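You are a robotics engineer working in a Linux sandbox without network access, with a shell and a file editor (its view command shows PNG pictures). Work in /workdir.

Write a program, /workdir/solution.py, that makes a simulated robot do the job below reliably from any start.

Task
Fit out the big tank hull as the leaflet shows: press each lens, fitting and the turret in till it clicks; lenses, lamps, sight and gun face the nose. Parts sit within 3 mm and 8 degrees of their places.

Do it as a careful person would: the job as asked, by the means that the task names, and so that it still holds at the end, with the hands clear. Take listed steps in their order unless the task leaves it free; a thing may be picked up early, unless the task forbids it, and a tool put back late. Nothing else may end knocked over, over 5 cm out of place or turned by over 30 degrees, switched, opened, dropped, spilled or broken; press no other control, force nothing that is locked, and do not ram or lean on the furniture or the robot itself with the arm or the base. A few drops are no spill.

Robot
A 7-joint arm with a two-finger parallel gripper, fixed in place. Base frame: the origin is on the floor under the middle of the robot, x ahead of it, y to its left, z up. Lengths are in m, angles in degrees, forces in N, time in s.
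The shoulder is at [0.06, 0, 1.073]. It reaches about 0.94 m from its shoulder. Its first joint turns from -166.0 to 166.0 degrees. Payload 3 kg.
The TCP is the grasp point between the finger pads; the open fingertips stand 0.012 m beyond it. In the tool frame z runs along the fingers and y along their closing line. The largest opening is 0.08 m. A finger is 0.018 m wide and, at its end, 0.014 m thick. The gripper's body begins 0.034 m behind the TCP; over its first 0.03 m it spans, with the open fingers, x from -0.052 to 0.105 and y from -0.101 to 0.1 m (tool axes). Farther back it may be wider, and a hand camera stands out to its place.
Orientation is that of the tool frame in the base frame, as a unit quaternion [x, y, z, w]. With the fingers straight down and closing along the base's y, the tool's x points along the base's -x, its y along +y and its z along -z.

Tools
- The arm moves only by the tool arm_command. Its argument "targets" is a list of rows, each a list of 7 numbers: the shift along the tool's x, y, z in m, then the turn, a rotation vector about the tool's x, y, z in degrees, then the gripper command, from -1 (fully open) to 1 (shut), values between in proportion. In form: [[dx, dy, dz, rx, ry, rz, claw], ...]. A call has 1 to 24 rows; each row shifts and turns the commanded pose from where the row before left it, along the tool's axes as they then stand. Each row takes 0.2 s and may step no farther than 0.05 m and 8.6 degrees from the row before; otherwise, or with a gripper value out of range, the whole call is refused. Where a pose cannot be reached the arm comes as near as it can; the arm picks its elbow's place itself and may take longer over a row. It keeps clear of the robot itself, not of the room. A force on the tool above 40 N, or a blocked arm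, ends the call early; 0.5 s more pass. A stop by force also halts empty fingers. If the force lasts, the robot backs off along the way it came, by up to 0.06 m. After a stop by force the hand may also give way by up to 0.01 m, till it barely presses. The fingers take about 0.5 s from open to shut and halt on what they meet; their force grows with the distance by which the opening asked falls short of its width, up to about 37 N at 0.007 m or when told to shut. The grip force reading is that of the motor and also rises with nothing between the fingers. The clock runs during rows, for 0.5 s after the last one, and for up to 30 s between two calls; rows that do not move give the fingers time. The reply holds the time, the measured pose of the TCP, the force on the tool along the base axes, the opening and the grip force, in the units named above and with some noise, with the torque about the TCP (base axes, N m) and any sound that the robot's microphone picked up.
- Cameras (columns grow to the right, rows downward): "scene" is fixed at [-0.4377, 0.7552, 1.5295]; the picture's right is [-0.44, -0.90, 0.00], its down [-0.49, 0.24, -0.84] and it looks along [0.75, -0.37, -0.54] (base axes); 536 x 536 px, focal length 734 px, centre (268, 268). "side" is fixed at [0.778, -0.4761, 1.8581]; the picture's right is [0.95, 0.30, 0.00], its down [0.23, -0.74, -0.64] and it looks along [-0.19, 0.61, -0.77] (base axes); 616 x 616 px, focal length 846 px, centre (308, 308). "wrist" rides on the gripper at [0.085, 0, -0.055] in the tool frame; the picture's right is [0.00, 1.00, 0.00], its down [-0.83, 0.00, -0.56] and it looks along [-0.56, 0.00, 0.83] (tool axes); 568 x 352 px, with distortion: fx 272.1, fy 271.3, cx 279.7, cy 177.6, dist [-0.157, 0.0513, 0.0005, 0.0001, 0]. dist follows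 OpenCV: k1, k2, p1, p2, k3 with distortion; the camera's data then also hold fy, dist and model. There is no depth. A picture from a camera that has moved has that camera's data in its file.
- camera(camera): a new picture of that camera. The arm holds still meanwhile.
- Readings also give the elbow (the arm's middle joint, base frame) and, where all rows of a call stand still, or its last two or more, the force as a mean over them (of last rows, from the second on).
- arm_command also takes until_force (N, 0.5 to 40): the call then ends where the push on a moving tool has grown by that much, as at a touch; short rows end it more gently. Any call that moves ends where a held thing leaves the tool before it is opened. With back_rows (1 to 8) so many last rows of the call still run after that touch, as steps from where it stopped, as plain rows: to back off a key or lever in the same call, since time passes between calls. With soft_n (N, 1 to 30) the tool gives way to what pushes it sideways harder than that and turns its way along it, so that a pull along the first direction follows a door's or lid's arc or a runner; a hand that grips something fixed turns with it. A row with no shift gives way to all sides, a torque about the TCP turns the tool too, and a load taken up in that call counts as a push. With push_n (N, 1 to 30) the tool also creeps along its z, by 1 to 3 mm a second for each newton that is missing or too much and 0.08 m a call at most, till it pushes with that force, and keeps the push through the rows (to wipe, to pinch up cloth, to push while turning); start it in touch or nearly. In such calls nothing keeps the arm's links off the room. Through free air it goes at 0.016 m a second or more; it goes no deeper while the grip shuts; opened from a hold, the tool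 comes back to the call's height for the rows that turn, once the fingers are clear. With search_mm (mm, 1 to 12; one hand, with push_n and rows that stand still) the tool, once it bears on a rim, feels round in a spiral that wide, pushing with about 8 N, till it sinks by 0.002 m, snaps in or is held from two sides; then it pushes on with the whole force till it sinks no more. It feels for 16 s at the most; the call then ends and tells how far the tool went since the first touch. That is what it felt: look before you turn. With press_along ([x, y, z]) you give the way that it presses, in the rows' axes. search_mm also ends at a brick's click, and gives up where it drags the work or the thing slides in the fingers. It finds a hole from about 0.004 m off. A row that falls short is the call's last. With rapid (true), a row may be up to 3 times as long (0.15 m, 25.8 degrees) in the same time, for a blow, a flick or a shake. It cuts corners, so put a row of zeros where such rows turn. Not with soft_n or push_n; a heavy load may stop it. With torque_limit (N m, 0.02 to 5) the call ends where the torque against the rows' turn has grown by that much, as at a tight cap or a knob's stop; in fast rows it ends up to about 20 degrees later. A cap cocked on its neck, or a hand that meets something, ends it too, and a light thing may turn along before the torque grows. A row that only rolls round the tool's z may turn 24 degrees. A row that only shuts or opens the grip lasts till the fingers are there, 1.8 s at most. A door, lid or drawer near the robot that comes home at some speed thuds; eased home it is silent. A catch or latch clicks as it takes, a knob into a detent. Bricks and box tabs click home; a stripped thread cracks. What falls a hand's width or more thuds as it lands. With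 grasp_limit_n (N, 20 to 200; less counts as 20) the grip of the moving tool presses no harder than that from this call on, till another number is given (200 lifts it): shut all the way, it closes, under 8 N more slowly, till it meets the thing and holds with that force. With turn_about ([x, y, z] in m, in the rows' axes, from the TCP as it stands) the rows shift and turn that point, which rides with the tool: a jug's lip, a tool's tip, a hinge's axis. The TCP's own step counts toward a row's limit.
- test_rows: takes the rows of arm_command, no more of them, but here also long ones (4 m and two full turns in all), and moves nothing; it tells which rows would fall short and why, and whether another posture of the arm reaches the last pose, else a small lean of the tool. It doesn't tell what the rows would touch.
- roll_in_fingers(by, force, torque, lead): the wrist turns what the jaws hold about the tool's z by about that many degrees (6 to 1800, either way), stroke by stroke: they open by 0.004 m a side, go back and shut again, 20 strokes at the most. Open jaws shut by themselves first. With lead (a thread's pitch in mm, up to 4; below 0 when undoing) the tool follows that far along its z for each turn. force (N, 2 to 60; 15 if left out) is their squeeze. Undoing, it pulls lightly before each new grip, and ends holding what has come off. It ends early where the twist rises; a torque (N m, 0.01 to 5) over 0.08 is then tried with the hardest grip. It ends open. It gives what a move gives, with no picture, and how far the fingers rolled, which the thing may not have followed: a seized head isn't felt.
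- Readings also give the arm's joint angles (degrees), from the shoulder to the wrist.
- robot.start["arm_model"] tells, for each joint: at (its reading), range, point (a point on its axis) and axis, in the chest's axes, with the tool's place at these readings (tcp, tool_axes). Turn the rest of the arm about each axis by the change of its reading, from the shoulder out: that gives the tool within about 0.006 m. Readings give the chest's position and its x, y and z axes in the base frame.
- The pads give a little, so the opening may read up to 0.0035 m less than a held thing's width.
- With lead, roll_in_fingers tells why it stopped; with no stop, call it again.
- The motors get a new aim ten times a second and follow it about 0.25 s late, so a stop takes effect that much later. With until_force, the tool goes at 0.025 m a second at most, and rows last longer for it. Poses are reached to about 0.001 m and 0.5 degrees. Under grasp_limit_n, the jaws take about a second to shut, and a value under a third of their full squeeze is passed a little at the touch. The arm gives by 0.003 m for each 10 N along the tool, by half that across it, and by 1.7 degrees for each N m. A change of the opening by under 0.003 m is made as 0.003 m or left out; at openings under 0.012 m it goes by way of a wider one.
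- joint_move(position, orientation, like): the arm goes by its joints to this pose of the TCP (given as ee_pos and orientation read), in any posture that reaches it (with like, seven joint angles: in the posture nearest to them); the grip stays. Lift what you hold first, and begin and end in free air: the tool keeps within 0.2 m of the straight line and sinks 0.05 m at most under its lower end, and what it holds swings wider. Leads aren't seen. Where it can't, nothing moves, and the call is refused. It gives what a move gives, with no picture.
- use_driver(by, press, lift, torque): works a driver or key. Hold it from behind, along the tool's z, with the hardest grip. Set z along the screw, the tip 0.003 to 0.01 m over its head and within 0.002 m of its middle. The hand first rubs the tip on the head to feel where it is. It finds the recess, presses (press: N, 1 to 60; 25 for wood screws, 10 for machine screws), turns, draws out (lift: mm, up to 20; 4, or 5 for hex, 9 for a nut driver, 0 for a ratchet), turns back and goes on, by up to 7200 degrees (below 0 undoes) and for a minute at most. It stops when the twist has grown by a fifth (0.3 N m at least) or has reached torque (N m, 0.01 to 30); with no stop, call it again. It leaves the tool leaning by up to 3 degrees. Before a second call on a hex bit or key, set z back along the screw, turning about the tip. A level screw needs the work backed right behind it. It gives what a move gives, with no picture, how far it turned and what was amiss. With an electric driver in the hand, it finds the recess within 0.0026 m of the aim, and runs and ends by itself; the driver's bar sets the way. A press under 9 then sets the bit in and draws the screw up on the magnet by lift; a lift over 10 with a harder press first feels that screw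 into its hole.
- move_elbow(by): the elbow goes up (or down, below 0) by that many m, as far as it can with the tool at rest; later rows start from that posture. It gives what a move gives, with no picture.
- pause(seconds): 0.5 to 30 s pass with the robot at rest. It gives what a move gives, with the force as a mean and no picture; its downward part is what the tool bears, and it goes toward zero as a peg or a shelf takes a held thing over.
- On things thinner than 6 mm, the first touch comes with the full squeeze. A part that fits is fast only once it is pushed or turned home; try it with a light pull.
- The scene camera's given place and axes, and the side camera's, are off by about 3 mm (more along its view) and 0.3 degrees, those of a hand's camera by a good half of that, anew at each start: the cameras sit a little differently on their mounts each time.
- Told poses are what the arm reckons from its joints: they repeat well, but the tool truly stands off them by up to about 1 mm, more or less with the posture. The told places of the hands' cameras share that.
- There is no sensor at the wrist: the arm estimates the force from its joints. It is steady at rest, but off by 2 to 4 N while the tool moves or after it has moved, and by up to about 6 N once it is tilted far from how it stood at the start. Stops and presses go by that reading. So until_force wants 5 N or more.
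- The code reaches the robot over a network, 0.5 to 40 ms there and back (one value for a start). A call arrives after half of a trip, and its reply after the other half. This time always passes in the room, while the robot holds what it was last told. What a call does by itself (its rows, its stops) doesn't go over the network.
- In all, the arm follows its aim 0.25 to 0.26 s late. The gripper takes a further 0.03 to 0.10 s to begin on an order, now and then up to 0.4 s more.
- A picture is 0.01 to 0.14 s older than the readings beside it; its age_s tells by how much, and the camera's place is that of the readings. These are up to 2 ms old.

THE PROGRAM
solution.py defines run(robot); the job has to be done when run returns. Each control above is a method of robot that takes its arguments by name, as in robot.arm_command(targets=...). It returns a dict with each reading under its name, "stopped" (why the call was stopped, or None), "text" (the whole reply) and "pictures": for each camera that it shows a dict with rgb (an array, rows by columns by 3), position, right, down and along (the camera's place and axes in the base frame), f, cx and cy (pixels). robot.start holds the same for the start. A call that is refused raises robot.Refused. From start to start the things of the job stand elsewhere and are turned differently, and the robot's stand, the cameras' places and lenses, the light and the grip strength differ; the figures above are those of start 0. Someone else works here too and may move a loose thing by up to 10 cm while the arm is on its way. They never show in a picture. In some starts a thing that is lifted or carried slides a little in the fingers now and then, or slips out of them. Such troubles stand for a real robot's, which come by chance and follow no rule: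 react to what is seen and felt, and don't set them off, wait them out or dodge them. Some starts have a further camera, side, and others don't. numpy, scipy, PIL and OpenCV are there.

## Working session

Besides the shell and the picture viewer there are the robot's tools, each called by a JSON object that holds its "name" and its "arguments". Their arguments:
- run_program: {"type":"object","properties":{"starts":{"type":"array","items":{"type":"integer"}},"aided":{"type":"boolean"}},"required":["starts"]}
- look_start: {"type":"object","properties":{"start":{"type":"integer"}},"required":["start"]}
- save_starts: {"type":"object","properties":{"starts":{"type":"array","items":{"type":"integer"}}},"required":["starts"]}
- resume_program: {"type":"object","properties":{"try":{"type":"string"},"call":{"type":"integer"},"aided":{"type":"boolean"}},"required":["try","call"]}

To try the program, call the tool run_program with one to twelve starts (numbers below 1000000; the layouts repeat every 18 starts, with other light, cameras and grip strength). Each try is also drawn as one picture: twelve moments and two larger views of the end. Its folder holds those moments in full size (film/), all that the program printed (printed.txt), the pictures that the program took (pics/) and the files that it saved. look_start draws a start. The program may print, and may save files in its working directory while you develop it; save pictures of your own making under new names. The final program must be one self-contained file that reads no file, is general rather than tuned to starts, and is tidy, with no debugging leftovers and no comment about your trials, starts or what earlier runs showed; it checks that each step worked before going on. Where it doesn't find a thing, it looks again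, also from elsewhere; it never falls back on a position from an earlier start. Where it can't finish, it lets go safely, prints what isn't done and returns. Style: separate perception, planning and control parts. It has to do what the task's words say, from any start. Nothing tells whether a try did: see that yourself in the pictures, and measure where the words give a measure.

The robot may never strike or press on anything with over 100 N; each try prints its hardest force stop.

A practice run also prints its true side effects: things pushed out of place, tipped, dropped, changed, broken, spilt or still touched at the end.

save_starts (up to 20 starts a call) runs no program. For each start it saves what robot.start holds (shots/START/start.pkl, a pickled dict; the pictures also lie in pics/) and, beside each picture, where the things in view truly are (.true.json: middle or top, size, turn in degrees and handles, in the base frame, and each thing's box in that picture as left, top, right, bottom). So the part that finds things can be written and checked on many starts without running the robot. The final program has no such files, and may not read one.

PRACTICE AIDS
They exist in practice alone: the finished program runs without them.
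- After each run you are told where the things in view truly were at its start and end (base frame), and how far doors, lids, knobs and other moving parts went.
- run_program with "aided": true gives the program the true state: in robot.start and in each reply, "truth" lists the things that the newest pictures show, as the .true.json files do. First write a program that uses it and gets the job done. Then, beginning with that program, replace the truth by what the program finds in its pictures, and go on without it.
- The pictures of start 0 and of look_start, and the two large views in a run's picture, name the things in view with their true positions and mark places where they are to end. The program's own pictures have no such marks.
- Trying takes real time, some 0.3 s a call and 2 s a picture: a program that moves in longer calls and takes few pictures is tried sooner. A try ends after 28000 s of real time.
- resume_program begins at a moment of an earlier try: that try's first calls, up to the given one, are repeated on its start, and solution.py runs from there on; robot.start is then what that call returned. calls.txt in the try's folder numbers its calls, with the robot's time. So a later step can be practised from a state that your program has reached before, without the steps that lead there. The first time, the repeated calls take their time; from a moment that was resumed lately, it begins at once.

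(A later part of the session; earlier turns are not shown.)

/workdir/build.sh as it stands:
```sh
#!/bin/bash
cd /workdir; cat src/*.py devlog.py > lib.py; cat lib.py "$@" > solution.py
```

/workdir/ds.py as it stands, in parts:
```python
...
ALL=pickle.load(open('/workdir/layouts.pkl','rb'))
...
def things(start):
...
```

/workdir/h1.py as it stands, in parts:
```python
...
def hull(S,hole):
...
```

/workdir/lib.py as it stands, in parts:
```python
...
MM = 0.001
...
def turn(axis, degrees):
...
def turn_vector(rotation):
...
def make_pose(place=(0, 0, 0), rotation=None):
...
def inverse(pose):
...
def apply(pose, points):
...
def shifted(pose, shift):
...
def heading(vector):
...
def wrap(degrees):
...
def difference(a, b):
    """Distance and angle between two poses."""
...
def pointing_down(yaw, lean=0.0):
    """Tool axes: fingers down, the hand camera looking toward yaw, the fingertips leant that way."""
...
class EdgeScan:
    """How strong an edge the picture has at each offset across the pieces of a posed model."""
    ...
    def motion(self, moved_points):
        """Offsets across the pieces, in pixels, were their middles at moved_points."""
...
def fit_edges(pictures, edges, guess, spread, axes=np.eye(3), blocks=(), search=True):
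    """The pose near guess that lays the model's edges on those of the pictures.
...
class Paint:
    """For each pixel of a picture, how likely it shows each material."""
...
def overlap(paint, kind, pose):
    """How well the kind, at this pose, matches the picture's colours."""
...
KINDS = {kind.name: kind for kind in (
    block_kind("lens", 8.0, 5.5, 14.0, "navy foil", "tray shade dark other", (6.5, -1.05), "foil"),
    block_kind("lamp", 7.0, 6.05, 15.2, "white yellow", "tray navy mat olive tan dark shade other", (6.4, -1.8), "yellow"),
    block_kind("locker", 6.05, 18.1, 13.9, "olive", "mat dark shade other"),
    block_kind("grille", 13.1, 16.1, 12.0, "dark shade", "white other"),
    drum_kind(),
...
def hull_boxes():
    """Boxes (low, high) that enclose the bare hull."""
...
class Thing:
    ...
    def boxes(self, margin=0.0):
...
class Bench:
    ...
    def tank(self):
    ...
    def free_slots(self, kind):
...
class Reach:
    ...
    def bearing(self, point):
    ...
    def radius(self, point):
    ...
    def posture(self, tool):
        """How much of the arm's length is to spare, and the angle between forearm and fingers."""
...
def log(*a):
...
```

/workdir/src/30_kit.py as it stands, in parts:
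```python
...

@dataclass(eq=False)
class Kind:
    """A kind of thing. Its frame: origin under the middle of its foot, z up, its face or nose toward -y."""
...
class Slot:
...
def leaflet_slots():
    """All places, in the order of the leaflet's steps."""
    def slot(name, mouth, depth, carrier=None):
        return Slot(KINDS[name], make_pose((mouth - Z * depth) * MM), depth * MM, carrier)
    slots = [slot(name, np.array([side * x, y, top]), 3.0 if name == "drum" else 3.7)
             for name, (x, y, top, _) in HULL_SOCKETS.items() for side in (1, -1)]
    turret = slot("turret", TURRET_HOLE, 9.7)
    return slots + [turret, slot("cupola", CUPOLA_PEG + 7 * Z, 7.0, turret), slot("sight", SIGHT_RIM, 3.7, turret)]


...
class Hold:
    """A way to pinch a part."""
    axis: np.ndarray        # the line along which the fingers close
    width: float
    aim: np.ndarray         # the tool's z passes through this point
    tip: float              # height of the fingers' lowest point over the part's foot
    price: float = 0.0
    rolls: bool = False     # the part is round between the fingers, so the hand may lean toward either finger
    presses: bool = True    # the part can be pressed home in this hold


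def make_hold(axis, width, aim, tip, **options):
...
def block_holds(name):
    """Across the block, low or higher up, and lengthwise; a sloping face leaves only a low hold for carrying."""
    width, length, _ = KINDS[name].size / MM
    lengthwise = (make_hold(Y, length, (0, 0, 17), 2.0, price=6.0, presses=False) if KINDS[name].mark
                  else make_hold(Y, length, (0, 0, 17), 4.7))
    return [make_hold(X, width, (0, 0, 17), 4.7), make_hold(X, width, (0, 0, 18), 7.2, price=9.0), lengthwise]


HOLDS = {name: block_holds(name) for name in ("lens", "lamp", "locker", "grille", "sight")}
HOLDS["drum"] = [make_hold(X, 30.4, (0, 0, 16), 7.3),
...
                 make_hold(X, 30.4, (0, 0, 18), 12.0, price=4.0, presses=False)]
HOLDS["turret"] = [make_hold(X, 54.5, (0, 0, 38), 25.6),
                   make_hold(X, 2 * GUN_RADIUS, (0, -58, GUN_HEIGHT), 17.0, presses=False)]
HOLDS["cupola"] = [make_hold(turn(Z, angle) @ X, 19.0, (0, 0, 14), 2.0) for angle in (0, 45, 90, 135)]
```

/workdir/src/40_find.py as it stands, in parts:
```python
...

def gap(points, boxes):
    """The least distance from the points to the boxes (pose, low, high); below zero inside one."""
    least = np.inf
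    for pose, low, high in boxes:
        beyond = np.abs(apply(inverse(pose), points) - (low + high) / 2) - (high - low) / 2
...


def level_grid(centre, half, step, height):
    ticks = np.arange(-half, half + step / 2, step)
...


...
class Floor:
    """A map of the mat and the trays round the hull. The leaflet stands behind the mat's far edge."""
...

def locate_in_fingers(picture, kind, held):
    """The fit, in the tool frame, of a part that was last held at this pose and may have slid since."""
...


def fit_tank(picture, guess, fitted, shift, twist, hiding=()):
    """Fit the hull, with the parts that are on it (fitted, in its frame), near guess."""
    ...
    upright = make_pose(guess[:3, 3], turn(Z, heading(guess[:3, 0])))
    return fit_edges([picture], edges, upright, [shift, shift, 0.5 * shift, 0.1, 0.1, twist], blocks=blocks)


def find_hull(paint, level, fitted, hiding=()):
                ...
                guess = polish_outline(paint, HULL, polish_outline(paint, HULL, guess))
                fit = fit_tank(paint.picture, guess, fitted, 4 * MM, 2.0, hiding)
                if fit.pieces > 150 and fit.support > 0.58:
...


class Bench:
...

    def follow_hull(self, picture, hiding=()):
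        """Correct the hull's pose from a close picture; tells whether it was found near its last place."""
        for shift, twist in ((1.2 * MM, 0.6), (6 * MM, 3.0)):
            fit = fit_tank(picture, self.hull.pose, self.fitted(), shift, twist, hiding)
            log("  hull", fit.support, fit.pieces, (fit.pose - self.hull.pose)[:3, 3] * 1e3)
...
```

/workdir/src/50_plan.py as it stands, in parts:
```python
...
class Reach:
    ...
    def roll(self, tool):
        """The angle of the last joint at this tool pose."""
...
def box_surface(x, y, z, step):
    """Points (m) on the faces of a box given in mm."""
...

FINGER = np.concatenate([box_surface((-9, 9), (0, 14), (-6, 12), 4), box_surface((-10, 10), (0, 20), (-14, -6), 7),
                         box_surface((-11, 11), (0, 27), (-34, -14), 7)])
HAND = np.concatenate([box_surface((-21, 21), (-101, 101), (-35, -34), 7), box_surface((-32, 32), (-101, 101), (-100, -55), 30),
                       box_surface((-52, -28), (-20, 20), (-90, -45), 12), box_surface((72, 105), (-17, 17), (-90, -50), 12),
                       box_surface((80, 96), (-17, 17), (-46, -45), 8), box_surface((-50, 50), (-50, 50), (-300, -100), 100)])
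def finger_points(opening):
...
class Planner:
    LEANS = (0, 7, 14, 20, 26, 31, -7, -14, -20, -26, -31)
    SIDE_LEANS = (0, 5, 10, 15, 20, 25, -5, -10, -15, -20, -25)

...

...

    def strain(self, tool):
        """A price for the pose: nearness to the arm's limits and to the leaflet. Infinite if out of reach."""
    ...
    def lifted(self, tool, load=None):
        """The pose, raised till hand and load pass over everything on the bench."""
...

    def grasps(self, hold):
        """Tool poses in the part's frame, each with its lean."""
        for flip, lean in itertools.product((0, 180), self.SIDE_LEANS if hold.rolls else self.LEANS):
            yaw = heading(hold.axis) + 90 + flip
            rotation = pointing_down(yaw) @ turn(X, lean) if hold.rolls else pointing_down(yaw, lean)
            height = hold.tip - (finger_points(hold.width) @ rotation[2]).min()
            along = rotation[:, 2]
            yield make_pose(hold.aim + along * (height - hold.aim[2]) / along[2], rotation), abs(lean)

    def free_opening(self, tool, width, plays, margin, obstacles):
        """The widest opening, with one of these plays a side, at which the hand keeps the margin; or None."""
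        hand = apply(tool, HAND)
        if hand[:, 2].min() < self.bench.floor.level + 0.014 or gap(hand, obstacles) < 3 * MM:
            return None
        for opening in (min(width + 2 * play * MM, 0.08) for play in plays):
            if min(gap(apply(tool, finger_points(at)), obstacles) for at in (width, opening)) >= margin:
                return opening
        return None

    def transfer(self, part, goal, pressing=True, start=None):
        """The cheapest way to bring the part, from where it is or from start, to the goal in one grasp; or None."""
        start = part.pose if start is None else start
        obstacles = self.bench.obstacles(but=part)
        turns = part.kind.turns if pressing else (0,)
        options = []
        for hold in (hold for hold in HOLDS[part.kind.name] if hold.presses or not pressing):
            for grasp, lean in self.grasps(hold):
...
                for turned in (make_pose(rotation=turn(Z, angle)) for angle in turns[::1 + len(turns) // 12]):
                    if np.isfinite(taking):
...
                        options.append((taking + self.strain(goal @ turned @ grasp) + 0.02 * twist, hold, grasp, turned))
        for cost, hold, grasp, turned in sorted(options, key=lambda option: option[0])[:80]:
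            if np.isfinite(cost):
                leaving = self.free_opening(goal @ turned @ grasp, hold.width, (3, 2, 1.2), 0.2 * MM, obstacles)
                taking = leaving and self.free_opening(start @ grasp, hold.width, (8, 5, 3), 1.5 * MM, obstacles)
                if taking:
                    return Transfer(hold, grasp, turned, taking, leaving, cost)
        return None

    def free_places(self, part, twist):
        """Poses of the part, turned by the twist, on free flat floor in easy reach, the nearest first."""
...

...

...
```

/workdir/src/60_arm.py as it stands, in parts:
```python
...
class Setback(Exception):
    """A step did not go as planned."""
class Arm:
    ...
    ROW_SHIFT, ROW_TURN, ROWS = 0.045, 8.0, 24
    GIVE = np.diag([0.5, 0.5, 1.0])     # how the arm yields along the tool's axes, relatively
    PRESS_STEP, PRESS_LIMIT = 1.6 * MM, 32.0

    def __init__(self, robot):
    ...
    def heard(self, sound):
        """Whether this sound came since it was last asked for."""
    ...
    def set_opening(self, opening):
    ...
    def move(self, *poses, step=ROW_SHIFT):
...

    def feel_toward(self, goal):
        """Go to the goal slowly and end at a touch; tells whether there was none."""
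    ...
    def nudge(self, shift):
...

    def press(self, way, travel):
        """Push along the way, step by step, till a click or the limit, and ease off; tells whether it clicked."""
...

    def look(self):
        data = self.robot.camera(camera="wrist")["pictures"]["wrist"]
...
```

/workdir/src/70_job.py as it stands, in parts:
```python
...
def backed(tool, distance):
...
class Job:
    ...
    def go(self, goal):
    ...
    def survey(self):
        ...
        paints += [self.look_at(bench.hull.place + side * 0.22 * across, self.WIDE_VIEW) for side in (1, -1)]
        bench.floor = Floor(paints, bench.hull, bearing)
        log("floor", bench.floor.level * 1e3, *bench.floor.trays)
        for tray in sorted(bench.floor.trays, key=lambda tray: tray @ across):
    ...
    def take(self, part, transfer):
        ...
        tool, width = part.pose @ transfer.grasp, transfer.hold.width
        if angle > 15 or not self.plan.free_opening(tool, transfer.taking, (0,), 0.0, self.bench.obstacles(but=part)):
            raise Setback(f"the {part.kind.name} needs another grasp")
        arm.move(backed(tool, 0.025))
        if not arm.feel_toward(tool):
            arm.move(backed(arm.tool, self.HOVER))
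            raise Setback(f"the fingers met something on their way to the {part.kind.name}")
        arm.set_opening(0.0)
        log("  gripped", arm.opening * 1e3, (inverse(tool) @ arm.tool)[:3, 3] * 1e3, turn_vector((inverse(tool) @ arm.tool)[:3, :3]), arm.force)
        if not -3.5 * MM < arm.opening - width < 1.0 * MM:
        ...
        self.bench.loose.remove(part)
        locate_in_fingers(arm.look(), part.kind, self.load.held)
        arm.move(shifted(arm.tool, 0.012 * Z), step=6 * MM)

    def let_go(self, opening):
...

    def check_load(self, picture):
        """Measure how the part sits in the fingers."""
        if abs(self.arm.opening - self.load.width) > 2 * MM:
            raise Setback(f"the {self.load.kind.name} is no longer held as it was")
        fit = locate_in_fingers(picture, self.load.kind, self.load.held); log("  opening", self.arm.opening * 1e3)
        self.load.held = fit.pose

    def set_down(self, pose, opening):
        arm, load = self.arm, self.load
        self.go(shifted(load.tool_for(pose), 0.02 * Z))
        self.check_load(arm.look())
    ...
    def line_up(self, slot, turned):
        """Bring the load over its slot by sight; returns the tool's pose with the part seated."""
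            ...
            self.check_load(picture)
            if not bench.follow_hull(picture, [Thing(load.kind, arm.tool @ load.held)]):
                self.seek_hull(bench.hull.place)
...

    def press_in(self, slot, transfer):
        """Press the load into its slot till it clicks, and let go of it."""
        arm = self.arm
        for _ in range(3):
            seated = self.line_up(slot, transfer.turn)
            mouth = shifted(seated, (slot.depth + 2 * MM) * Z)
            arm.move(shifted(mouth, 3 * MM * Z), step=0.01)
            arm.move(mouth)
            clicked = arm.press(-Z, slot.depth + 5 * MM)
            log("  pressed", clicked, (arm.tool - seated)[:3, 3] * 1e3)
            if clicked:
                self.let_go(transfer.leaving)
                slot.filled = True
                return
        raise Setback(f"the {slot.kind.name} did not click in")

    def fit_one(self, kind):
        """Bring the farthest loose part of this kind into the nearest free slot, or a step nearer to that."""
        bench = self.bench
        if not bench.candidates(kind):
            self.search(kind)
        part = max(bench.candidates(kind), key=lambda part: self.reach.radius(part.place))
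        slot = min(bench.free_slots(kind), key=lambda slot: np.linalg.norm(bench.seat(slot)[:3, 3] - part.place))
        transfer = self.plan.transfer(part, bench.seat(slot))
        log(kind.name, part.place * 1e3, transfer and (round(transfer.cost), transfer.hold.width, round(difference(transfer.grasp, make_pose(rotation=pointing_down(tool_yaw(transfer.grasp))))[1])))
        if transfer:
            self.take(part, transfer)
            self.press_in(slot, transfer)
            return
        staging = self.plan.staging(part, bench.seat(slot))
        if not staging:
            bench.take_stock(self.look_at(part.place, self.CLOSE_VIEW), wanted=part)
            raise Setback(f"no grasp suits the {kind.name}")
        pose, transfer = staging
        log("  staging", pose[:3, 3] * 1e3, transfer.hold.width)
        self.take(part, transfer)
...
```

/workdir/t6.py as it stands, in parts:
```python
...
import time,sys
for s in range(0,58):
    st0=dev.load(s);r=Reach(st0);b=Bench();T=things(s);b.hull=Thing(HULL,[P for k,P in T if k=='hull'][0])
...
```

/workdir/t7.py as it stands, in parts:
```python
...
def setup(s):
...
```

```bash
cd /workdir && cat > slides.py <<'EOF'
import sys,re,glob
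for f in sorted(glob.glob('runs/%s*/log.txt'%sys.argv[1])):
    kind=None;ref=None;out=[]
    for l in open(f):
        if l[0].isalpha(): kind=l.split()[0];ref=None
        if 'inhand' in l:
            v=[float(x) for x in re.findall(r'-?[\d.]+(?:e-?\d+)?',l)]
            if ref is None: ref=v
            elif v[0]<ref[0]-.2 or abs(v[2]-ref[2])+abs(v[4]-ref[4])>.7: out.append('%s %.2f>%.2f (%.1f %.1f %.1f) | %.2f (%.1f %.1f %.1f)'%(kind,ref[0],v[0],v[2]-ref[2],v[4]-ref[4],v[6]-ref[6],v[8],v[10],v[12],v[14]))
    print(f.split('/')[1],out)
EOF
python3 slides.py 015
```

```text
015_start37 ['grille 0.92>0.92 (-0.5 0.3 0.2) | 0.67 (-1.9 1.5 -9.9)', 'grille 0.92>0.67 (-0.1 0.6 -0.3) | 0.83 (-0.5 0.6 -2.0)', 'drum 0.67>0.94 (0.3 0.4 -0.1) | 0.85 (3.3 -2.3 -1.7)']
015_start38 ['lamp 0.80>0.60 (0.1 0.1 -0.0) | 0.62 (4.5 5.0 3.8)']
015_start41 ['lens 0.80>0.60 (0.2 0.4 -0.2) | 0.80 (2.4 -1.6 0.9)', 'lens 0.80>0.80 (-0.4 -0.3 0.0) | 0.80 (-1.1 0.3 1.2)', 'drum 0.80>0.60 (-0.1 0.2 0.4) | 0.54 (1.7 -1.4 -3.5)']
015_start43 []
015_start46 ['lens 0.88>0.62 (0.3 0.3 0.1) | 1.00 (-2.3 1.3 -1.3)', 'lens 1.00>1.00 (0.9 0.8 0.4) | 1.00 (0.7 -0.3 1.3)', 'lens 1.00>1.00 (0.8 0.8 0.2) | 1.00 (0.1 0.3 1.6)']
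```

```bash
cd /workdir && grep -B7 -A3 "None pop" runs/015_start46/log.txt | cut -c1-130; awk '/^grille/{n++} n==1' runs/015_start41/log.txt | cut -c1-130 | awk '/^    p/{k++; if(k%2) next} {print}' | head -36;  awk '/^drum/{n++} n==1' runs/015_start37/log.txt | cut -c1-130 | awk '/^    p/{k++; if(k%2) next} {print}'| head -32
```

```text
    p 8 [0.4 -0.4 -5.1] [-2.6 -1.7 5.0] 15
    p 9.6 [0.4 -0.4 -5.1] [0.0 -0.8 5.5] 15
    p 11.2 [0.5 -0.2 -5.2] [-1.2 -0.7 8.3] 15
    p 12.8 [0.6 -0.1 -5.3] [-2.4 -1.6 10.3] 15
    p 14.4 [0.6 0.1 -5.2] [-4.4 -2.7 13.8] 15
  ! None snap
    p 16 [0.6 0.1 -5.3] [-5.6 -3.4 18.0] 15
  ! None pop
    eased [0.7 0.1 -4.8] [-0.400 -1.100 1.500]
  pressed True [0.871 0.646 0.979]
lens [462.9 387.2 745.2] (8, np.float64(0.016), 0)
grille [512.0 652.0 745.6] (4, np.float64(0.0262), 7)
  stock turret 0.58 grille 0.82 drum 0.79
  close look 0.817 0.905 0.183 [512.7 652.6 745.4] -2.77 [51.7 60.3 4.4 64.2 -0.5 49.7 -33.5]
  gripped 25.2 [0.564 -0.955 0.809] [-0.099 -0.216 -0.086] [0.000 -0.800 -1.000]
  inhand 0.931 29 [-0.277 -0.004 -0.172] [0.076 -0.417 -0.058] 0.963 27 [2.8 0.0 3.3] [0.0 17.9 -0.0]
  inhand 0.966 29 [-0.286 -0.021 -0.153] [0.046 -0.047 -0.040] 0.963 27 [2.4 -0.1 3.6] [0.0 17.8 -0.0]
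  opening 25.2
  hull 0.828 267 [0.102 -0.815 0.598]
  lined up 1.14 0.222 [62.4 47.4 6.2 84.6 -1.8 42.0 -27.7]
    p 3.2 [-0.5 0.1 -3.5] [-3.0 -0.8 -1.1] 25.2
    p 6.4 [-0.4 0.6 -4.7] [-3.2 -1.6 2.2] 25.2
    p 9.6 [-0.5 0.7 -4.8] [-4.5 -4.0 7.5] 25.2
    p 12.8 [-0.5 1.1 -5.1] [-4.1 -6.4 11.1] 25.2
    p 16 [-0.5 1.1 -5.2] [-5.3 -10.4 17.0] 25.2
    p 19.2 [-0.5 0.8 -6.0] [-5.1 -10.6 21.2] 25.2
    p 22.4 [-0.5 0.8 -6.0] [-5.9 -12.8 26.4] 25.2
  ! stopped in row 1: the force on the tool passed its limit at 40 N (the readings are from after the stop); the commanded pose is
  pressed False [0.516 0.990 -0.237]
  inhand 0.966 29 [-0.308 -0.064 0.350] [-0.010 -0.265 -0.033] 0.966 29 [-0.713 -0.048 0.624] [0.006 -0.424 -0.035]
  opening 25.2
  hull 0.858 267 [-0.015 0.719 -0.159]
  lined up 0.494 0.372 [61.9 47.3 6.8 85.1 -2.2 41.4 -27.4]
    p 1.6 [-0.100 0.000 -1.300] [-0.500 0.900 -0.300] 25.2
    p 4.8 [0.0 0.4 -4.0] [-0.100 -0.300 -1.500] 25.2
    p 8 [0.1 0.6 -4.2] [-0.1 0.1 2.7] 25.2
    p 11.2 [0.2 0.7 -4.3] [-1.1 -2.2 9.2] 25.2
    p 14.4 [0.2 0.9 -4.5] [-2.7 -5.6 14.5] 25.2
  ! None snap
    p 17.6 [0.1 0.5 -5.3] [-3.7 -9.0 18.8] 25.2
    eased [0.0 0.5 -5.3] [-0.1 -1.8 0.1]
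  pressed True [0.042 0.537 -0.327]
drum [792.3 260.8 745.8] (3, 0.0304, 0)
  stock drum 0.92
  close look 0.922 0.288 0.277 [792.4 260.6 745.8] 133 [18.2 61.8 2.5 59.4 -2.2 58.8 -22.8]
  gripped 29.4 [0.3 0.5 1.6] [-0.213 -0.084 0.126] [-3.1 0.6 -0.2]
  inhand 0.667 18 [-0.130 0.000 -0.572] [0.018 0.054 -0.014] 0.722 18 [1.8 0.0 -1.6] [0.023 -0.832 -0.019]
  inhand 0.944 18 [0.140 0.000 -0.134] [0.053 -0.062 -0.040] 0.846 26 [3.3 -0.1 -2.3] [0.0 -1.7 -0.0]
  opening 29.4
  hull 0.866 164 [-0.211 0.186 0.231]
  lined up 0.387 0.286 [18.9 18.6 3.4 133.6 -2.7 27.9 -15.5]
    p 3.2 [-0.2 0.4 -3.1] [-0.100 -1.400 0.900] 29.4
    p 6.4 [-0.2 0.5 -3.3] [-2.5 -2.1 7.2] 29.1
    p 9.6 [-0.2 0.5 -3.4] [-5.5 -3.0 14.2] 29.1
    p 12.8 [-0.2 0.6 -3.6] [-8.6 -3.9 21.4] 29.1
    p 16 [-0.1 0.5 -3.7] [-9.4 -3.3 27.4] 29.1
    eased [0.0 0.6 -3.2] [-2.1 -0.7 3.4]
  pressed False [0.2 0.7 1.9]
  inhand 0.833 18 [0.147 0.000 -0.149] [0.012 -0.010 -0.005] 0.944 18 [1.164 0.000 -0.919] [-0.004 -1.086 0.012]
  opening 29.4
  hull 0.811 159 [0.323 0.015 -0.334]
  lined up 0.582 0.155 [19.8 18.8 2.4 133.6 -0.9 27.5 -17.1]
    p 1.6 [-0.3 0.0 -2.2] [0.300 0.500 0.300] 29.4
    p 4.8 [-0.2 0.2 -3.0] [-1.6 0.4 5.3] 29.1
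    p 8 [-0.2 0.2 -3.2] [-4.9 -0.4 12.6] 29.1
    p 11.2 [-0.2 0.3 -3.4] [-7.9 -1.3 19.7] 29.1
    p 14.4 [-0.2 0.2 -3.6] [-10.8 -2.2 26.7] 29.1
    p 17.6 [-0.2 0.2 -3.6] [-13.1 -3.2 33.6] 29.1
    eased [0.1 0.1 -2.9] [-1.6 -0.1 5.8]
  pressed False [0.2 0.0 2.3]
  inhand 0.667 18 [-0.200 0.000 -0.125] [-0.002 0.204 0.000] 1 18 [1.6 0.0 -1.4] [-0.038 -1.322 0.035]
  opening 29.4
  hull 0.836 152 [-0.335 0.431 0.108]
  lined up 2.47 1.32 [19.8 19.1 2.4 133.2 -1.3 28.1 -16.8]
```

```bash
cd /workdir && python3 - <<'EOF'
import sys;sys.path.insert(0,'/workdir')
from ds import *
for s in range(18):
    L=[x for x in ALL[s] if 'leaflet' in x['name']]
    H=[P for k,P in things(s) if k=='hull'][0]
    if not L: print(s,'-');continue
    x=L[0];P=make_pose(x['centre'],turn(Z,x['yaw']))
    if s<2: print(x)
    d=[apply(inverse(P),apply(H,[sx*.021,.104+.101,0])) for sx in (1,-1)]
    print(s,x['size'],'hull y %.0f'%(1e3*apply(inverse(P),H[:3,3])[1]),'rel yaw %.0f'%wrap(heading(H[:3,0])-x['yaw']),[np.round(v[:2]*1e3) for v in d])
EOF
```

```text
0 -
1 -
2 -
3 [0.42, 0.145, 0.287] hull y -270 rel yaw -5 [array([ 61., -68.]), array([ 20., -64.])]
4 -
5 -
6 -
7 -
8 -
9 -
10 -
11 -
12 -
13 -
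14 -
15 -
16 -
17 -
```

```bash
cd /workdir && python3 - <<'EOF'
p='src/30_kit.py';s=open(p).read()
s=s.replace('''                  else make_hold(Y, length, (0, 0, 17), 4.7))
    return [make_hold(X, width, (0, 0, 17), 4.7), make_hold(X, width, (0, 0, 18), 7.2, price=9.0), lengthwise]''','''                  else make_hold(Y, length, (0, 0, 17), 6.2))
    return [make_hold(X, width, (0, 0, 17), 6.2), make_hold(X, width, (0, 0, 18), 7.8, price=9.0), lengthwise]''')
s=s.replace('''HOLDS["drum"] = [make_hold(X, 30.4, (0, 0, 16), 7.3),
                 make_hold(Y, 16.9, (0, 0, 12.7), 8.0, price=4.0, rolls=True),
                 make_hold(X, 30.4, (0, 0, 18), 12.0, price=4.0, presses=False)]''','''HOLDS["drum"] = [make_hold(X, 30.4, (0, 0, 18), 10.0), make_hold(X, 30.4, (0, 0, 19), 12.5, price=5.0),
                 make_hold(Y, 16.9, (0, 0, 12.7), 8.7, price=4.0, rolls=True)]''')
s=s.replace('3.0 if name == "drum" else 3.7','2.5 if name == "drum" else 3.7')
s=s.replace("# height of the fingers' lowest point over the part's foot","# height of the fingertips over the part's foot")
s=s.replace('''make_hold(turn(Z, angle) @ X, 19.0, (0, 0, 14), 2.0)''','''make_hold(turn(Z, angle) @ X, 19.0, (0, 0, 14), 2.8)''')
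open(p,'w').write(s)

p='src/50_plan.py';s=open(p).read()
s=s.replace("SIDE_LEANS = (0, 5, 10, 15, 20, 25, -5, -10, -15, -20, -25)","SIDE_LEANS = (0, 5, 10, 14, -5, -10, -14)")
a=s.index('    def grasps(self, hold)');b=s.index('    def free_places')
s=s[:a]+'''    def grasps(self, hold):
        """Tool poses in the part's frame, each with its lean."""
        for flip, lean in itertools.product((0, 180), self.SIDE_LEANS if hold.rolls else self.LEANS):
            yaw = heading(hold.axis) + 90 + flip
            if hold.rolls:
                rotation = pointing_down(yaw) @ turn(X, lean)
                back = hold.tip + FINGERTIP - hold.aim[2]
            else:
                rotation = pointing_down(yaw, lean)
                back = (hold.tip - (FINGER @ rotation[2]).min() - hold.aim[2]) / -rotation[2, 2]
            yield make_pose(hold.aim - back * rotation[:, 2], rotation), abs(lean)

    def free_opening(self, tool, width, plays, margin, obstacles):
        """The widest opening, with one of these plays a side, at which the hand keeps the margin; or None."""
        hand, level = apply(tool, HAND), self.bench.floor.level
        if hand[:, 2].min() < level + 0.014 or gap(hand, obstacles) < 3 * MM:
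            return None
        for opening in (min(width + 2 * play * MM, 0.08) for play in plays):
            fingers = apply(tool, np.concatenate([finger_points(width), finger_points(opening)]))
            if gap(fingers, obstacles) >= margin:
                return opening
        return None

    def transfer(self, part, goal, pressing=True, start=None):
        """The cheapest way to bring the part, from where it is or from start, to the goal in one grasp; or None."""
        start = part.pose if start is None else start
        obstacles = self.bench.obstacles(but=part)
        turns = part.kind.turns if pressing else (0,)
        options = []
        for hold in (hold for hold in HOLDS[part.kind.name] if hold.presses or not pressing):
            for grasp, lean in self.grasps(hold):
                taking = hold.price + 0.35 * lean + self.strain(start @ grasp)
                for turned in (make_pose(rotation=turn(Z, angle)) for angle in turns[::1 + len(turns) // 12]):
                    if np.isfinite(taking):
                        twist = abs(self.reach.roll(goal @ turned @ grasp)) + abs(self.reach.roll(start @ grasp))
                        options.append((taking + self.strain(goal @ turned @ grasp) + 0.02 * twist, hold, grasp, turned))
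        loosely_in = shifted(goal, 1.5 * MM * Z)
        for cost, hold, grasp, turned in sorted(options, key=lambda option: option[0])[:80]:
            if np.isfinite(cost):
                leaving = self.free_opening(loosely_in @ turned @ grasp, hold.width, (1.5,), 0.2 * MM, obstacles)
                taking = leaving and self.free_opening(start @ grasp, hold.width, (8, 5, 3), 1.5 * MM,
                                                       obstacles + [floor_under(start)])
                if taking:
                    return Transfer(hold, grasp, turned, taking, leaving, cost)
        return None

    def thumb(self, slot):
        """The tool's pose with the shut fingertips on top of the part in this slot, or None."""
        seat, solid = self.bench.seat(slot), slot.kind.solids[0]
        top = apply(seat, solid[solid[:, 2] > solid[:, 2].max() - 0.1 * MM].mean(axis=0) * [0, 0.5, 1])
        obstacles = [box for box in self.bench.obstacles() if gap(top[None], [box]) > 2 * MM]
        options = []
        for yaw, lean in itertools.product(heading(seat[:3, 1]) + np.arange(0, 360, 90), (0, 8, 16)):
            rotation = pointing_down(yaw, lean)
            tool = make_pose(top - rotation @ [9 * MM * (lean > 0), 0.0, FINGERTIP], rotation)
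            if self.free_opening(tool, 0.0, (0,), 0.5 * MM, obstacles) is not None:
                options.append((self.strain(tool) + lean + 0.02 * abs(self.reach.roll(tool)), tool))
        cost, tool = min(options, key=lambda option: option[0], default=(np.inf, None))
        return tool if np.isfinite(cost) else None

'''+s[b:]
s=s.replace('''FINGER = np.concatenate([box_surface''','''FINGERTIP = 12 * MM
FINGER = np.concatenate([box_surface''')
s=s.replace('''@dataclass(eq=False)
class Transfer:''','''def floor_under(pose):
    return make_pose(pose[:3, 3]), np.array([-0.1, -0.1, -0.02]), np.array([0.1, 0.1, 0.0])


@dataclass(eq=False)
class Transfer:''')
open(p,'w').write(s)

p='src/40_find.py';s=open(p).read()
a=s.index('def locate_in_fingers');b=s.index('def fit_tank')
s=s[:a]+'''def slid_in_fingers(paint, kind, held):
    """The part's new pose in the tool frame if it shows to have slid from the pose held, else None."""
    picture, tool = paint.picture, paint.picture.tool
    firm, slid = (fit_edges([picture], kind.edges, tool @ held, [shift, 0.15 * MM, shift, 0.2, pitch, 0.2], tool[:3, :3])
                  for shift, pitch in ((0.4 * MM, 0.7), (3 * MM, 7.0)))
    scan = EdgeScan(picture, kind.edges, firm.pose, 1.0)
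    moved = np.sqrt(np.mean(scan.motion(apply(slid.pose @ inverse(firm.pose), scan.points)) ** 2))
    merits = [fit.support * overlap(paint, kind, fit.pose) for fit in (firm, slid)]
    log("  inhand", *[x for f in (firm, slid) for x in (f.support, f.pieces, (inverse(tool) @ f.pose - held)[:3, 3] * 1e3,
                      turn_vector((inverse(tool) @ f.pose)[:3, :3] @ held[:3, :3].T))], moved, *merits)
    return inverse(tool) @ slid.pose if moved > 1.8 and merits[1] > merits[0] + 0.15 else None


'''+s[b:]
s=s.replace("def fit_tank(picture, guess,","def fit_tank(pictures, guess,").replace("return fit_edges([picture], edges, upright,","return fit_edges(pictures, edges, upright,")
s=s.replace("fit_tank(paint.picture, guess,","fit_tank([paint.picture], guess,")
s=s.replace("def follow_hull(self, picture, hiding=()):","def follow_hull(self, pictures, hiding=()):").replace("fit_tank(picture, self.hull.pose","fit_tank(pictures, self.hull.pose").replace("from a close picture; tells","from new pictures; tells")
open(p,'w').write(s)

p='src/60_arm.py';s=open(p).read()
s=s.replace('''    GIVE = np.diag([0.5, 0.5, 1.0])     # how the arm yields along the tool's axes, relatively
    PRESS_STEP, PRESS_LIMIT = 1.6 * MM, 32.0
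''','''    PRESS_STEP, PRESS_LIMIT = 1.6 * MM, 30.0
    YIELD = 0.1 * MM        # sideways step for each newton of side force while pressing
''')
a=s.index('    def press(');b=s.index('    def look(')
s=s[:a]+'''    def press(self, travel):
        """Push down step by step, giving way sideways, till a click or the limit; ease off; tells whether it clicked."""
        start, rest = self.tool[:3, 3], self.force
        asked, load, clicked = np.zeros(3), np.zeros(3), False
        self.heard("snap")
        while not clicked and np.linalg.norm(load) < self.PRESS_LIMIT and start[2] - self.tool[2, 3] < travel:
            step = self.YIELD * load * [1, 1, 0] * (load[2] > 3.0) - self.PRESS_STEP * Z
            if not self.nudge(step):
                return self.heard("snap")
            asked, load, clicked = asked + step, self.force - rest, self.heard("snap")
            log("    p", asked * 1e3, (self.tool[:3, 3] - start) * 1e3, load, self.opening * 1e3)
        sprung = asked - (self.tool[:3, 3] - start)
        self.nudge(-sprung * max(0.0, 1.0 - 1.6 * MM / max(-sprung[2], 0.1 * MM)))
        log("    eased", (self.tool[:3, 3] - start) * 1e3, self.force - rest)
        return clicked

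'''+s[b:]
s=s.replace('''    def feel_toward(self, goal):''','''    def settle_at(self, goal):
        """Take out what is left of the way to a goal that the tool is near."""
        if difference(self.tool, goal)[0] > 0.4 * MM:
            self.move(goal)

    def feel_toward(self, goal):''')
open(p,'w').write(s)

p='src/70_job.py';s=open(p).read()
s=s.replace('''        bench.floor = Floor(''','''        bench.follow_hull([paint.picture for paint in paints])
        bench.floor = Floor(''').replace('log("floor", bench.floor.level * 1e3,','log("floor", "%.1f" % (bench.floor.level * 1e3),')
s=s.replace('''        if not arm.feel_toward(tool):''','''        if not arm.feel_toward(backed(tool, 0.6 * MM)):''')
s=s.replace('''        arm.set_opening(0.0)
        log("  gripped"''','''        arm.settle_at(tool)
        arm.set_opening(0.0)
        log("  gripped"''')
s=s.replace('''        locate_in_fingers(arm.look(), part.kind, self.load.held)
''','')
a=s.index('    def check_load');b=s.index('    def set_down')
s=s[:a]+'''    def check_load(self, picture):
        """See whether the part still sits in the fingers as it did."""
        load = self.load
        if abs(self.arm.opening - load.width) > 2 * MM:
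            raise Setback(f"the {load.kind.name} is no longer held as it was")
        slid = slid_in_fingers(Paint(picture), load.kind, load.held)
        if slid is not None:
            load.held = slid; log("  SLID")

'''+s[b:]
s=s.replace("bench.follow_hull(picture, [","bench.follow_hull([picture], [")
a=s.index('    def press_in');b=s.index('    def fit_one')
s=s[:a]+'''    def press_in(self, slot, transfer):
        """Press the load into its slot till it clicks, and let go of it."""
        arm = self.arm
        for _ in range(2):
            seated = self.line_up(slot, transfer.turn)
            mouth = shifted(seated, (slot.depth + 2 * MM) * Z)
            arm.move(shifted(mouth, 3 * MM * Z), step=0.01)
            arm.move(mouth)
            arm.heard("pop")
            clicked = arm.press(slot.depth + 5 * MM)
            log("  pressed", clicked, (arm.tool - seated)[:3, 3] * 1e3)
            if clicked or arm.tool[2, 3] < seated[2, 3] + 0.6 * slot.depth:
                self.let_go(transfer.leaving)
                slot.filled = True
                if not clicked or arm.heard("pop"):
                    self.thumb_in(slot)
                return
        raise Setback(f"the {slot.kind.name} did not go in")

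    def thumb_in(self, slot):
        """Press on a part that stands in its slot with the shut fingertips."""
        arm = self.arm
        self.go(self.plan.lifted(arm.tool))
        self.bench.follow_hull([arm.look()])
        tool = self.plan.thumb(slot)
        if tool is None:
            raise Setback(f"the {slot.kind.name} cannot be pressed from above")
        arm.set_opening(0.0)
        self.go(shifted(tool, 0.014 * Z))
        arm.move(shifted(tool, 0.008 * Z))
        clicked = arm.press(0.012)
        log("  THUMB", clicked, (arm.tool - tool)[:3, 3] * 1e3)
        arm.move(shifted(arm.tool, 0.015 * Z))

'''+s[b:]
open(p,'w').write(s)
EOF
./build.sh; sed -i 's/range(0,58)/range(0,18)/' t6.py; python3 t6.py
```

```text
0 14 [ 0.06 -0.  ] 
1 14 [ 0.06 -0.  ] dru w17 l10 c17
2 14 [ 0.06 -0.  ] tur w54 l31 c18
3 14 [0.06 0.  ] 
4 14 [0.06 0.  ] dru S(None)|tur S(120 t0 w6 c13)w54 l0 c7
5 14 [ 0.06 -0.  ] dru w17 l10 c20 WALL15|tur S(113 t0 w6 c11)w54 l0
6 14 [0.06 0.  ] dru w17 l10 c17
7 14 [0.06 0.  ] dru w30 l31 c23|dru w17 l10 c28 WALL28|tur S(122 t0 w6 c12)w54 l0
8 14 [ 0.06 -0.  ] 
9 14 [0.06 0.  ] tur S(113 t0 w6 c8)w54 l0
10 14 [ 0.06 -0.  ] len S(0 t45 w16 c1)w16 l0|lam S(0 t45 w14 c3)w14 l0|dru w17 l14 c21|tur S(82 t45 w6 c6)w54 l0|sig S(20 t45 w14 c1)w14 l0
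11 14 [ 0.06 -0.  ] dru S(None)|tur S(126 t0 w6 c17)w54 l0
12 14 [0.06 0.  ] dru w17 l10 c21 WALL15
13 14 [ 0.06 -0.  ] dru w30 l31 c25|tur w54 l26 c30
14 14 [0.06 0.  ] dru w17 l10 c20|tur w54 l26 c16
15 14 [0.06 0.  ] lam S(0 t45 w14 c3)w14 l0|tur w54 l26 c19
16 14 [0.06 0.  ] dru w17 l10 c46 WALL9
17 14 [0.06 0.  ] tur w54 l31 c23
```

```bash
cd /workdir && cat >> t7.py <<'EOF'
def why(s,name,minspare=-.012):
    r,b,pl=setup(s);k=KINDS[name]
    for x in b.slots:
        if x.kind is k: break
        x.filled=True
    b.loose=[p for p in b.loose if b.free_slots(p.kind)]
    part=max([x for x in b.loose if x.kind is k],key=lambda x:r.radius(x.place))
    print(s,name,'r %.3f'%r.radius(part.place),'in hull',apply(inverse(b.hull.pose),part.place)*1e3,'yaw',wrap(heading(part.pose[:3,0])-heading(b.hull.pose[:3,0])),'radial',wrap(heading(part.pose[:3,0])-r.bearing(part.place)))
    for hold in HOLDS[name]:
       for g,lean in pl.grasps(hold):
        A=part.pose@g
        if r.posture(A)[0]<minspare or r.roll(A)<-197: continue
        print('  w%.0f t%.0f lean%2d'%(hold.width*1e3,hold.tip*1e3,lean),'spare %.0f bend %.0f roll %.0f'%(r.posture(A)[0]*1e3,r.posture(A)[1],r.roll(A)),'low %.0f'%(1e3*(apply(A,HAND)[:,2].min()-b.floor.level)),min((round(gap(apply(A,HAND),t.boxes())*1e3,1),t.kind.name) for t in b.loose+b.tank()[1:] if t is not part),'%.1f'%(1e3*gap(apply(A,HAND),[(b.hull.pose,*x) for x in hull_boxes()])))
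EOF
python3 -c "
from t7 import *
why(4,'drum');why(11,'drum')"
```

```text
4 drum r 0.847 in hull [-130.33 -148.51    3.7 ] yaw -169.0 radial -64.31464079356456
  w30 t10 lean14 spare -5 bend 68 roll -26 low 48 (np.float64(6.6), 'lamp') 4.4
  w30 t10 lean20 spare 9 bend 53 roll -26 low 38 (np.float64(2.3), 'lamp') 1.8
  w30 t10 lean26 spare 21 bend 43 roll -26 low 27 (np.float64(1.6), 'lamp') -1.4
  w30 t10 lean31 spare 30 bend 36 roll -26 low 17 (np.float64(3.5), 'lamp') -4.1
  w30 t12 lean14 spare -5 bend 68 roll -26 low 50 (np.float64(8.3), 'lamp') 6.3
  w30 t12 lean20 spare 10 bend 53 roll -26 low 40 (np.float64(4.4), 'lamp') 1.9
  w30 t12 lean26 spare 23 bend 43 roll -26 low 29 (np.float64(0.8), 'lamp') -1.8
  w30 t12 lean31 spare 31 bend 36 roll -26 low 20 (np.float64(1.0), 'lamp') -3.6
  w17 t9 lean14 spare -6 bend 68 roll -116 low 33 (np.float64(23.4), 'turret') 28.1
  w17 t9 lean14 spare -6 bend 68 roll 64 low 33 (np.float64(9.7), 'lamp') 11.6
11 drum r 0.863 in hull [142.83 119.86   3.7 ] yaw 0.0 radial -66.05160780654936
  w30 t10 lean20 spare -7 bend 61 roll -24 low 38 (np.float64(8.5), 'grille') 1.8
  w30 t10 lean26 spare 6 bend 48 roll -24 low 27 (np.float64(6.7), 'grille') -0.8
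  w30 t10 lean31 spare 15 bend 40 roll -24 low 17 (np.float64(6.6), 'turret') -2.3
  w30 t12 lean20 spare -6 bend 62 roll -24 low 40 (np.float64(10.2), 'grille') 4.3
  w30 t12 lean26 spare 7 bend 48 roll -24 low 29 (np.float64(7.3), 'grille') 1.3
  w30 t12 lean31 spare 16 bend 39 roll -24 low 20 (np.float64(6.7), 'grille') -1.6
```

```bash
cd /workdir && python3 - <<'EOF'
p='src/50_plan.py';s=open(p).read()
s=s.replace("box_surface((-21, 21), (-101, 101), (-35, -34), 7), box_surface((-32, 32), (-101, 101), (-100, -55), 30),","box_surface((-19, 19), (-100, 100), (-35, -34), 7), box_surface((-26, 26), (-101, 101), (-56, -55), 12),\n                       box_surface((-32, 32), (-101, 101), (-100, -80), 30),")
a=s.index('    def free_opening');b=s.index('    def transfer')
s=s[:a]+'''    def free_opening(self, tool, width, plays, margin, obstacles, room=1.5 * MM):
        """The widest opening, with one of these plays a side, at which the fingers keep the margin; or None."""
        hand = apply(tool, HAND)
        hand = hand[hand[:, 2] < self.bench.floor.level + 0.11]
        if len(hand) and (hand[:, 2].min() < self.bench.floor.level + 0.014 or gap(hand, obstacles, room) < room):
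            return None
        for opening in (min(width + 2 * play * MM, 0.08) for play in plays):
            fingers = apply(tool, np.concatenate([finger_points(width), finger_points(opening)]))
            if gap(fingers, obstacles, margin) >= margin:
                return opening
        return None

'''+s[b:]
s=s.replace('''        for cost, hold, grasp, turned in sorted(options, key=lambda option: option[0])[:80]:
            if np.isfinite(cost):
                leaving = self.free_opening(loosely_in @ turned @ grasp, hold.width, (1.5,), 0.2 * MM, obstacles)
                taking = leaving and self.free_opening(start @ grasp, hold.width, (8, 5, 3), 1.5 * MM,
                                                       obstacles + [floor_under(start)])
                if taking:
                    return Transfer(hold, grasp, turned, taking, leaving, cost)
        return None
''','''        options = sorted((option for option in options if np.isfinite(option[0])), key=lambda option: option[0])
        for room, (cost, hold, grasp, turned) in itertools.product((4 * MM, 1.5 * MM), options):
            taking = self.free_opening(start @ grasp, hold.width, (8, 5, 3), 1.5 * MM, obstacles + [floor_under(start)], room)
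            leaving = taking and self.free_opening(loosely_in @ turned @ grasp, hold.width, (1.5,), 0.2 * MM, obstacles, room)
            if leaving:
                return Transfer(hold, grasp, turned, taking, leaving, cost)
        return None
''')
open(p,'w').write(s)
p='src/40_find.py';s=open(p).read()
a=s.index('def gap(');b=s.index('def level_grid')
s=s[:a]+'''def gap(points, boxes, enough=np.inf):
    """The least distance from the points to the boxes (pose, low, high), below zero inside one; exact up to enough."""
    least, lowest, highest = np.inf, points.min(axis=0), points.max(axis=0)
    for pose, low, high in boxes:
        middle, half = pose[:3, :3] @ (low + high) / 2 + pose[:3, 3], (high - low) / 2
        if np.max(np.maximum(lowest - middle, middle - highest) - np.abs(pose[:3, :3]) @ half) <= enough:
            beyond = np.abs((points - middle) @ pose[:3, :3]) - half
            distances = np.linalg.norm(np.maximum(beyond, 0), axis=1) + np.minimum(beyond.max(axis=1), 0)
            least = min(least, distances.min())
    return least


'''+s[b:]
open(p,'w').write(s)
p='src/70_job.py';s=open(p).read()
s=s.replace('''        if not arm.feel_toward(backed(tool, 0.6 * MM)):
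            arm.move(backed(arm.tool, self.HOVER))
            raise Setback(f"the fingers met something on their way to the {part.kind.name}")
        arm.settle_at(tool)
''','''        if arm.feel_toward(backed(tool, 0.6 * MM)):
            arm.settle_at(tool)
        elif difference(arm.tool, tool)[0] > 3 * MM:
            arm.move(backed(arm.tool, self.HOVER))
            raise Setback(f"the hand met something on its way to the {part.kind.name}")
''')
s=s.replace("self.bench.obstacles(but=part)):","self.bench.obstacles(but=part), 0.0):")
open(p,'w').write(s)
EOF
./build.sh; time python3 t6.py
```

```text
0 14 [ 0.06 -0.  ] 
1 14 [ 0.06 -0.  ] dru w17 l10 c17
2 14 [ 0.06 -0.  ] tur w54 l31 c18
3 14 [0.06 0.  ] 
4 14 [0.06 0.  ] dru w30 l20 c31|tur S(120 t0 w6 c13)w54 l0 c7
5 14 [ 0.06 -0.  ] dru w17 l10 c20 WALL14|tur S(113 t0 w6 c11)w54 l0
6 14 [0.06 0.  ] dru w17 l10 c16
7 14 [0.06 0.  ] dru w30 l31 c23|dru w17 l10 c27 WALL27|tur S(122 t0 w6 c12)w54 l0
8 14 [ 0.06 -0.  ] 
9 14 [0.06 0.  ] tur S(113 t0 w6 c8)w54 l0
10 14 [ 0.06 -0.  ] len S(0 t45 w16 c1)w16 l0|lam S(0 t45 w14 c3)w14 l0|dru w17 l14 c21|tur S(82 t45 w6 c6)w54 l0|sig S(20 t45 w14 c1)w14 l0
11 14 [ 0.06 -0.  ] dru w30 l26 c29|tur S(126 t0 w6 c17)w54 l0
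12 14 [0.06 0.  ] dru w17 l10 c20 WALL14
13 14 [ 0.06 -0.  ] dru w30 l31 c25|tur w54 l26 c30
14 14 [0.06 0.  ] dru w17 l10 c19|tur w54 l26 c16
15 14 [0.06 0.  ] lam S(0 t45 w14 c3)w14 l0|tur w54 l26 c19
16 14 [0.06 0.  ] dru w17 l10 c45 WALL9
17 14 [0.06 0.  ] tur w54 l31 c23
real	0m13.821s
user	0m15.260s
sys	0m0.608s
```

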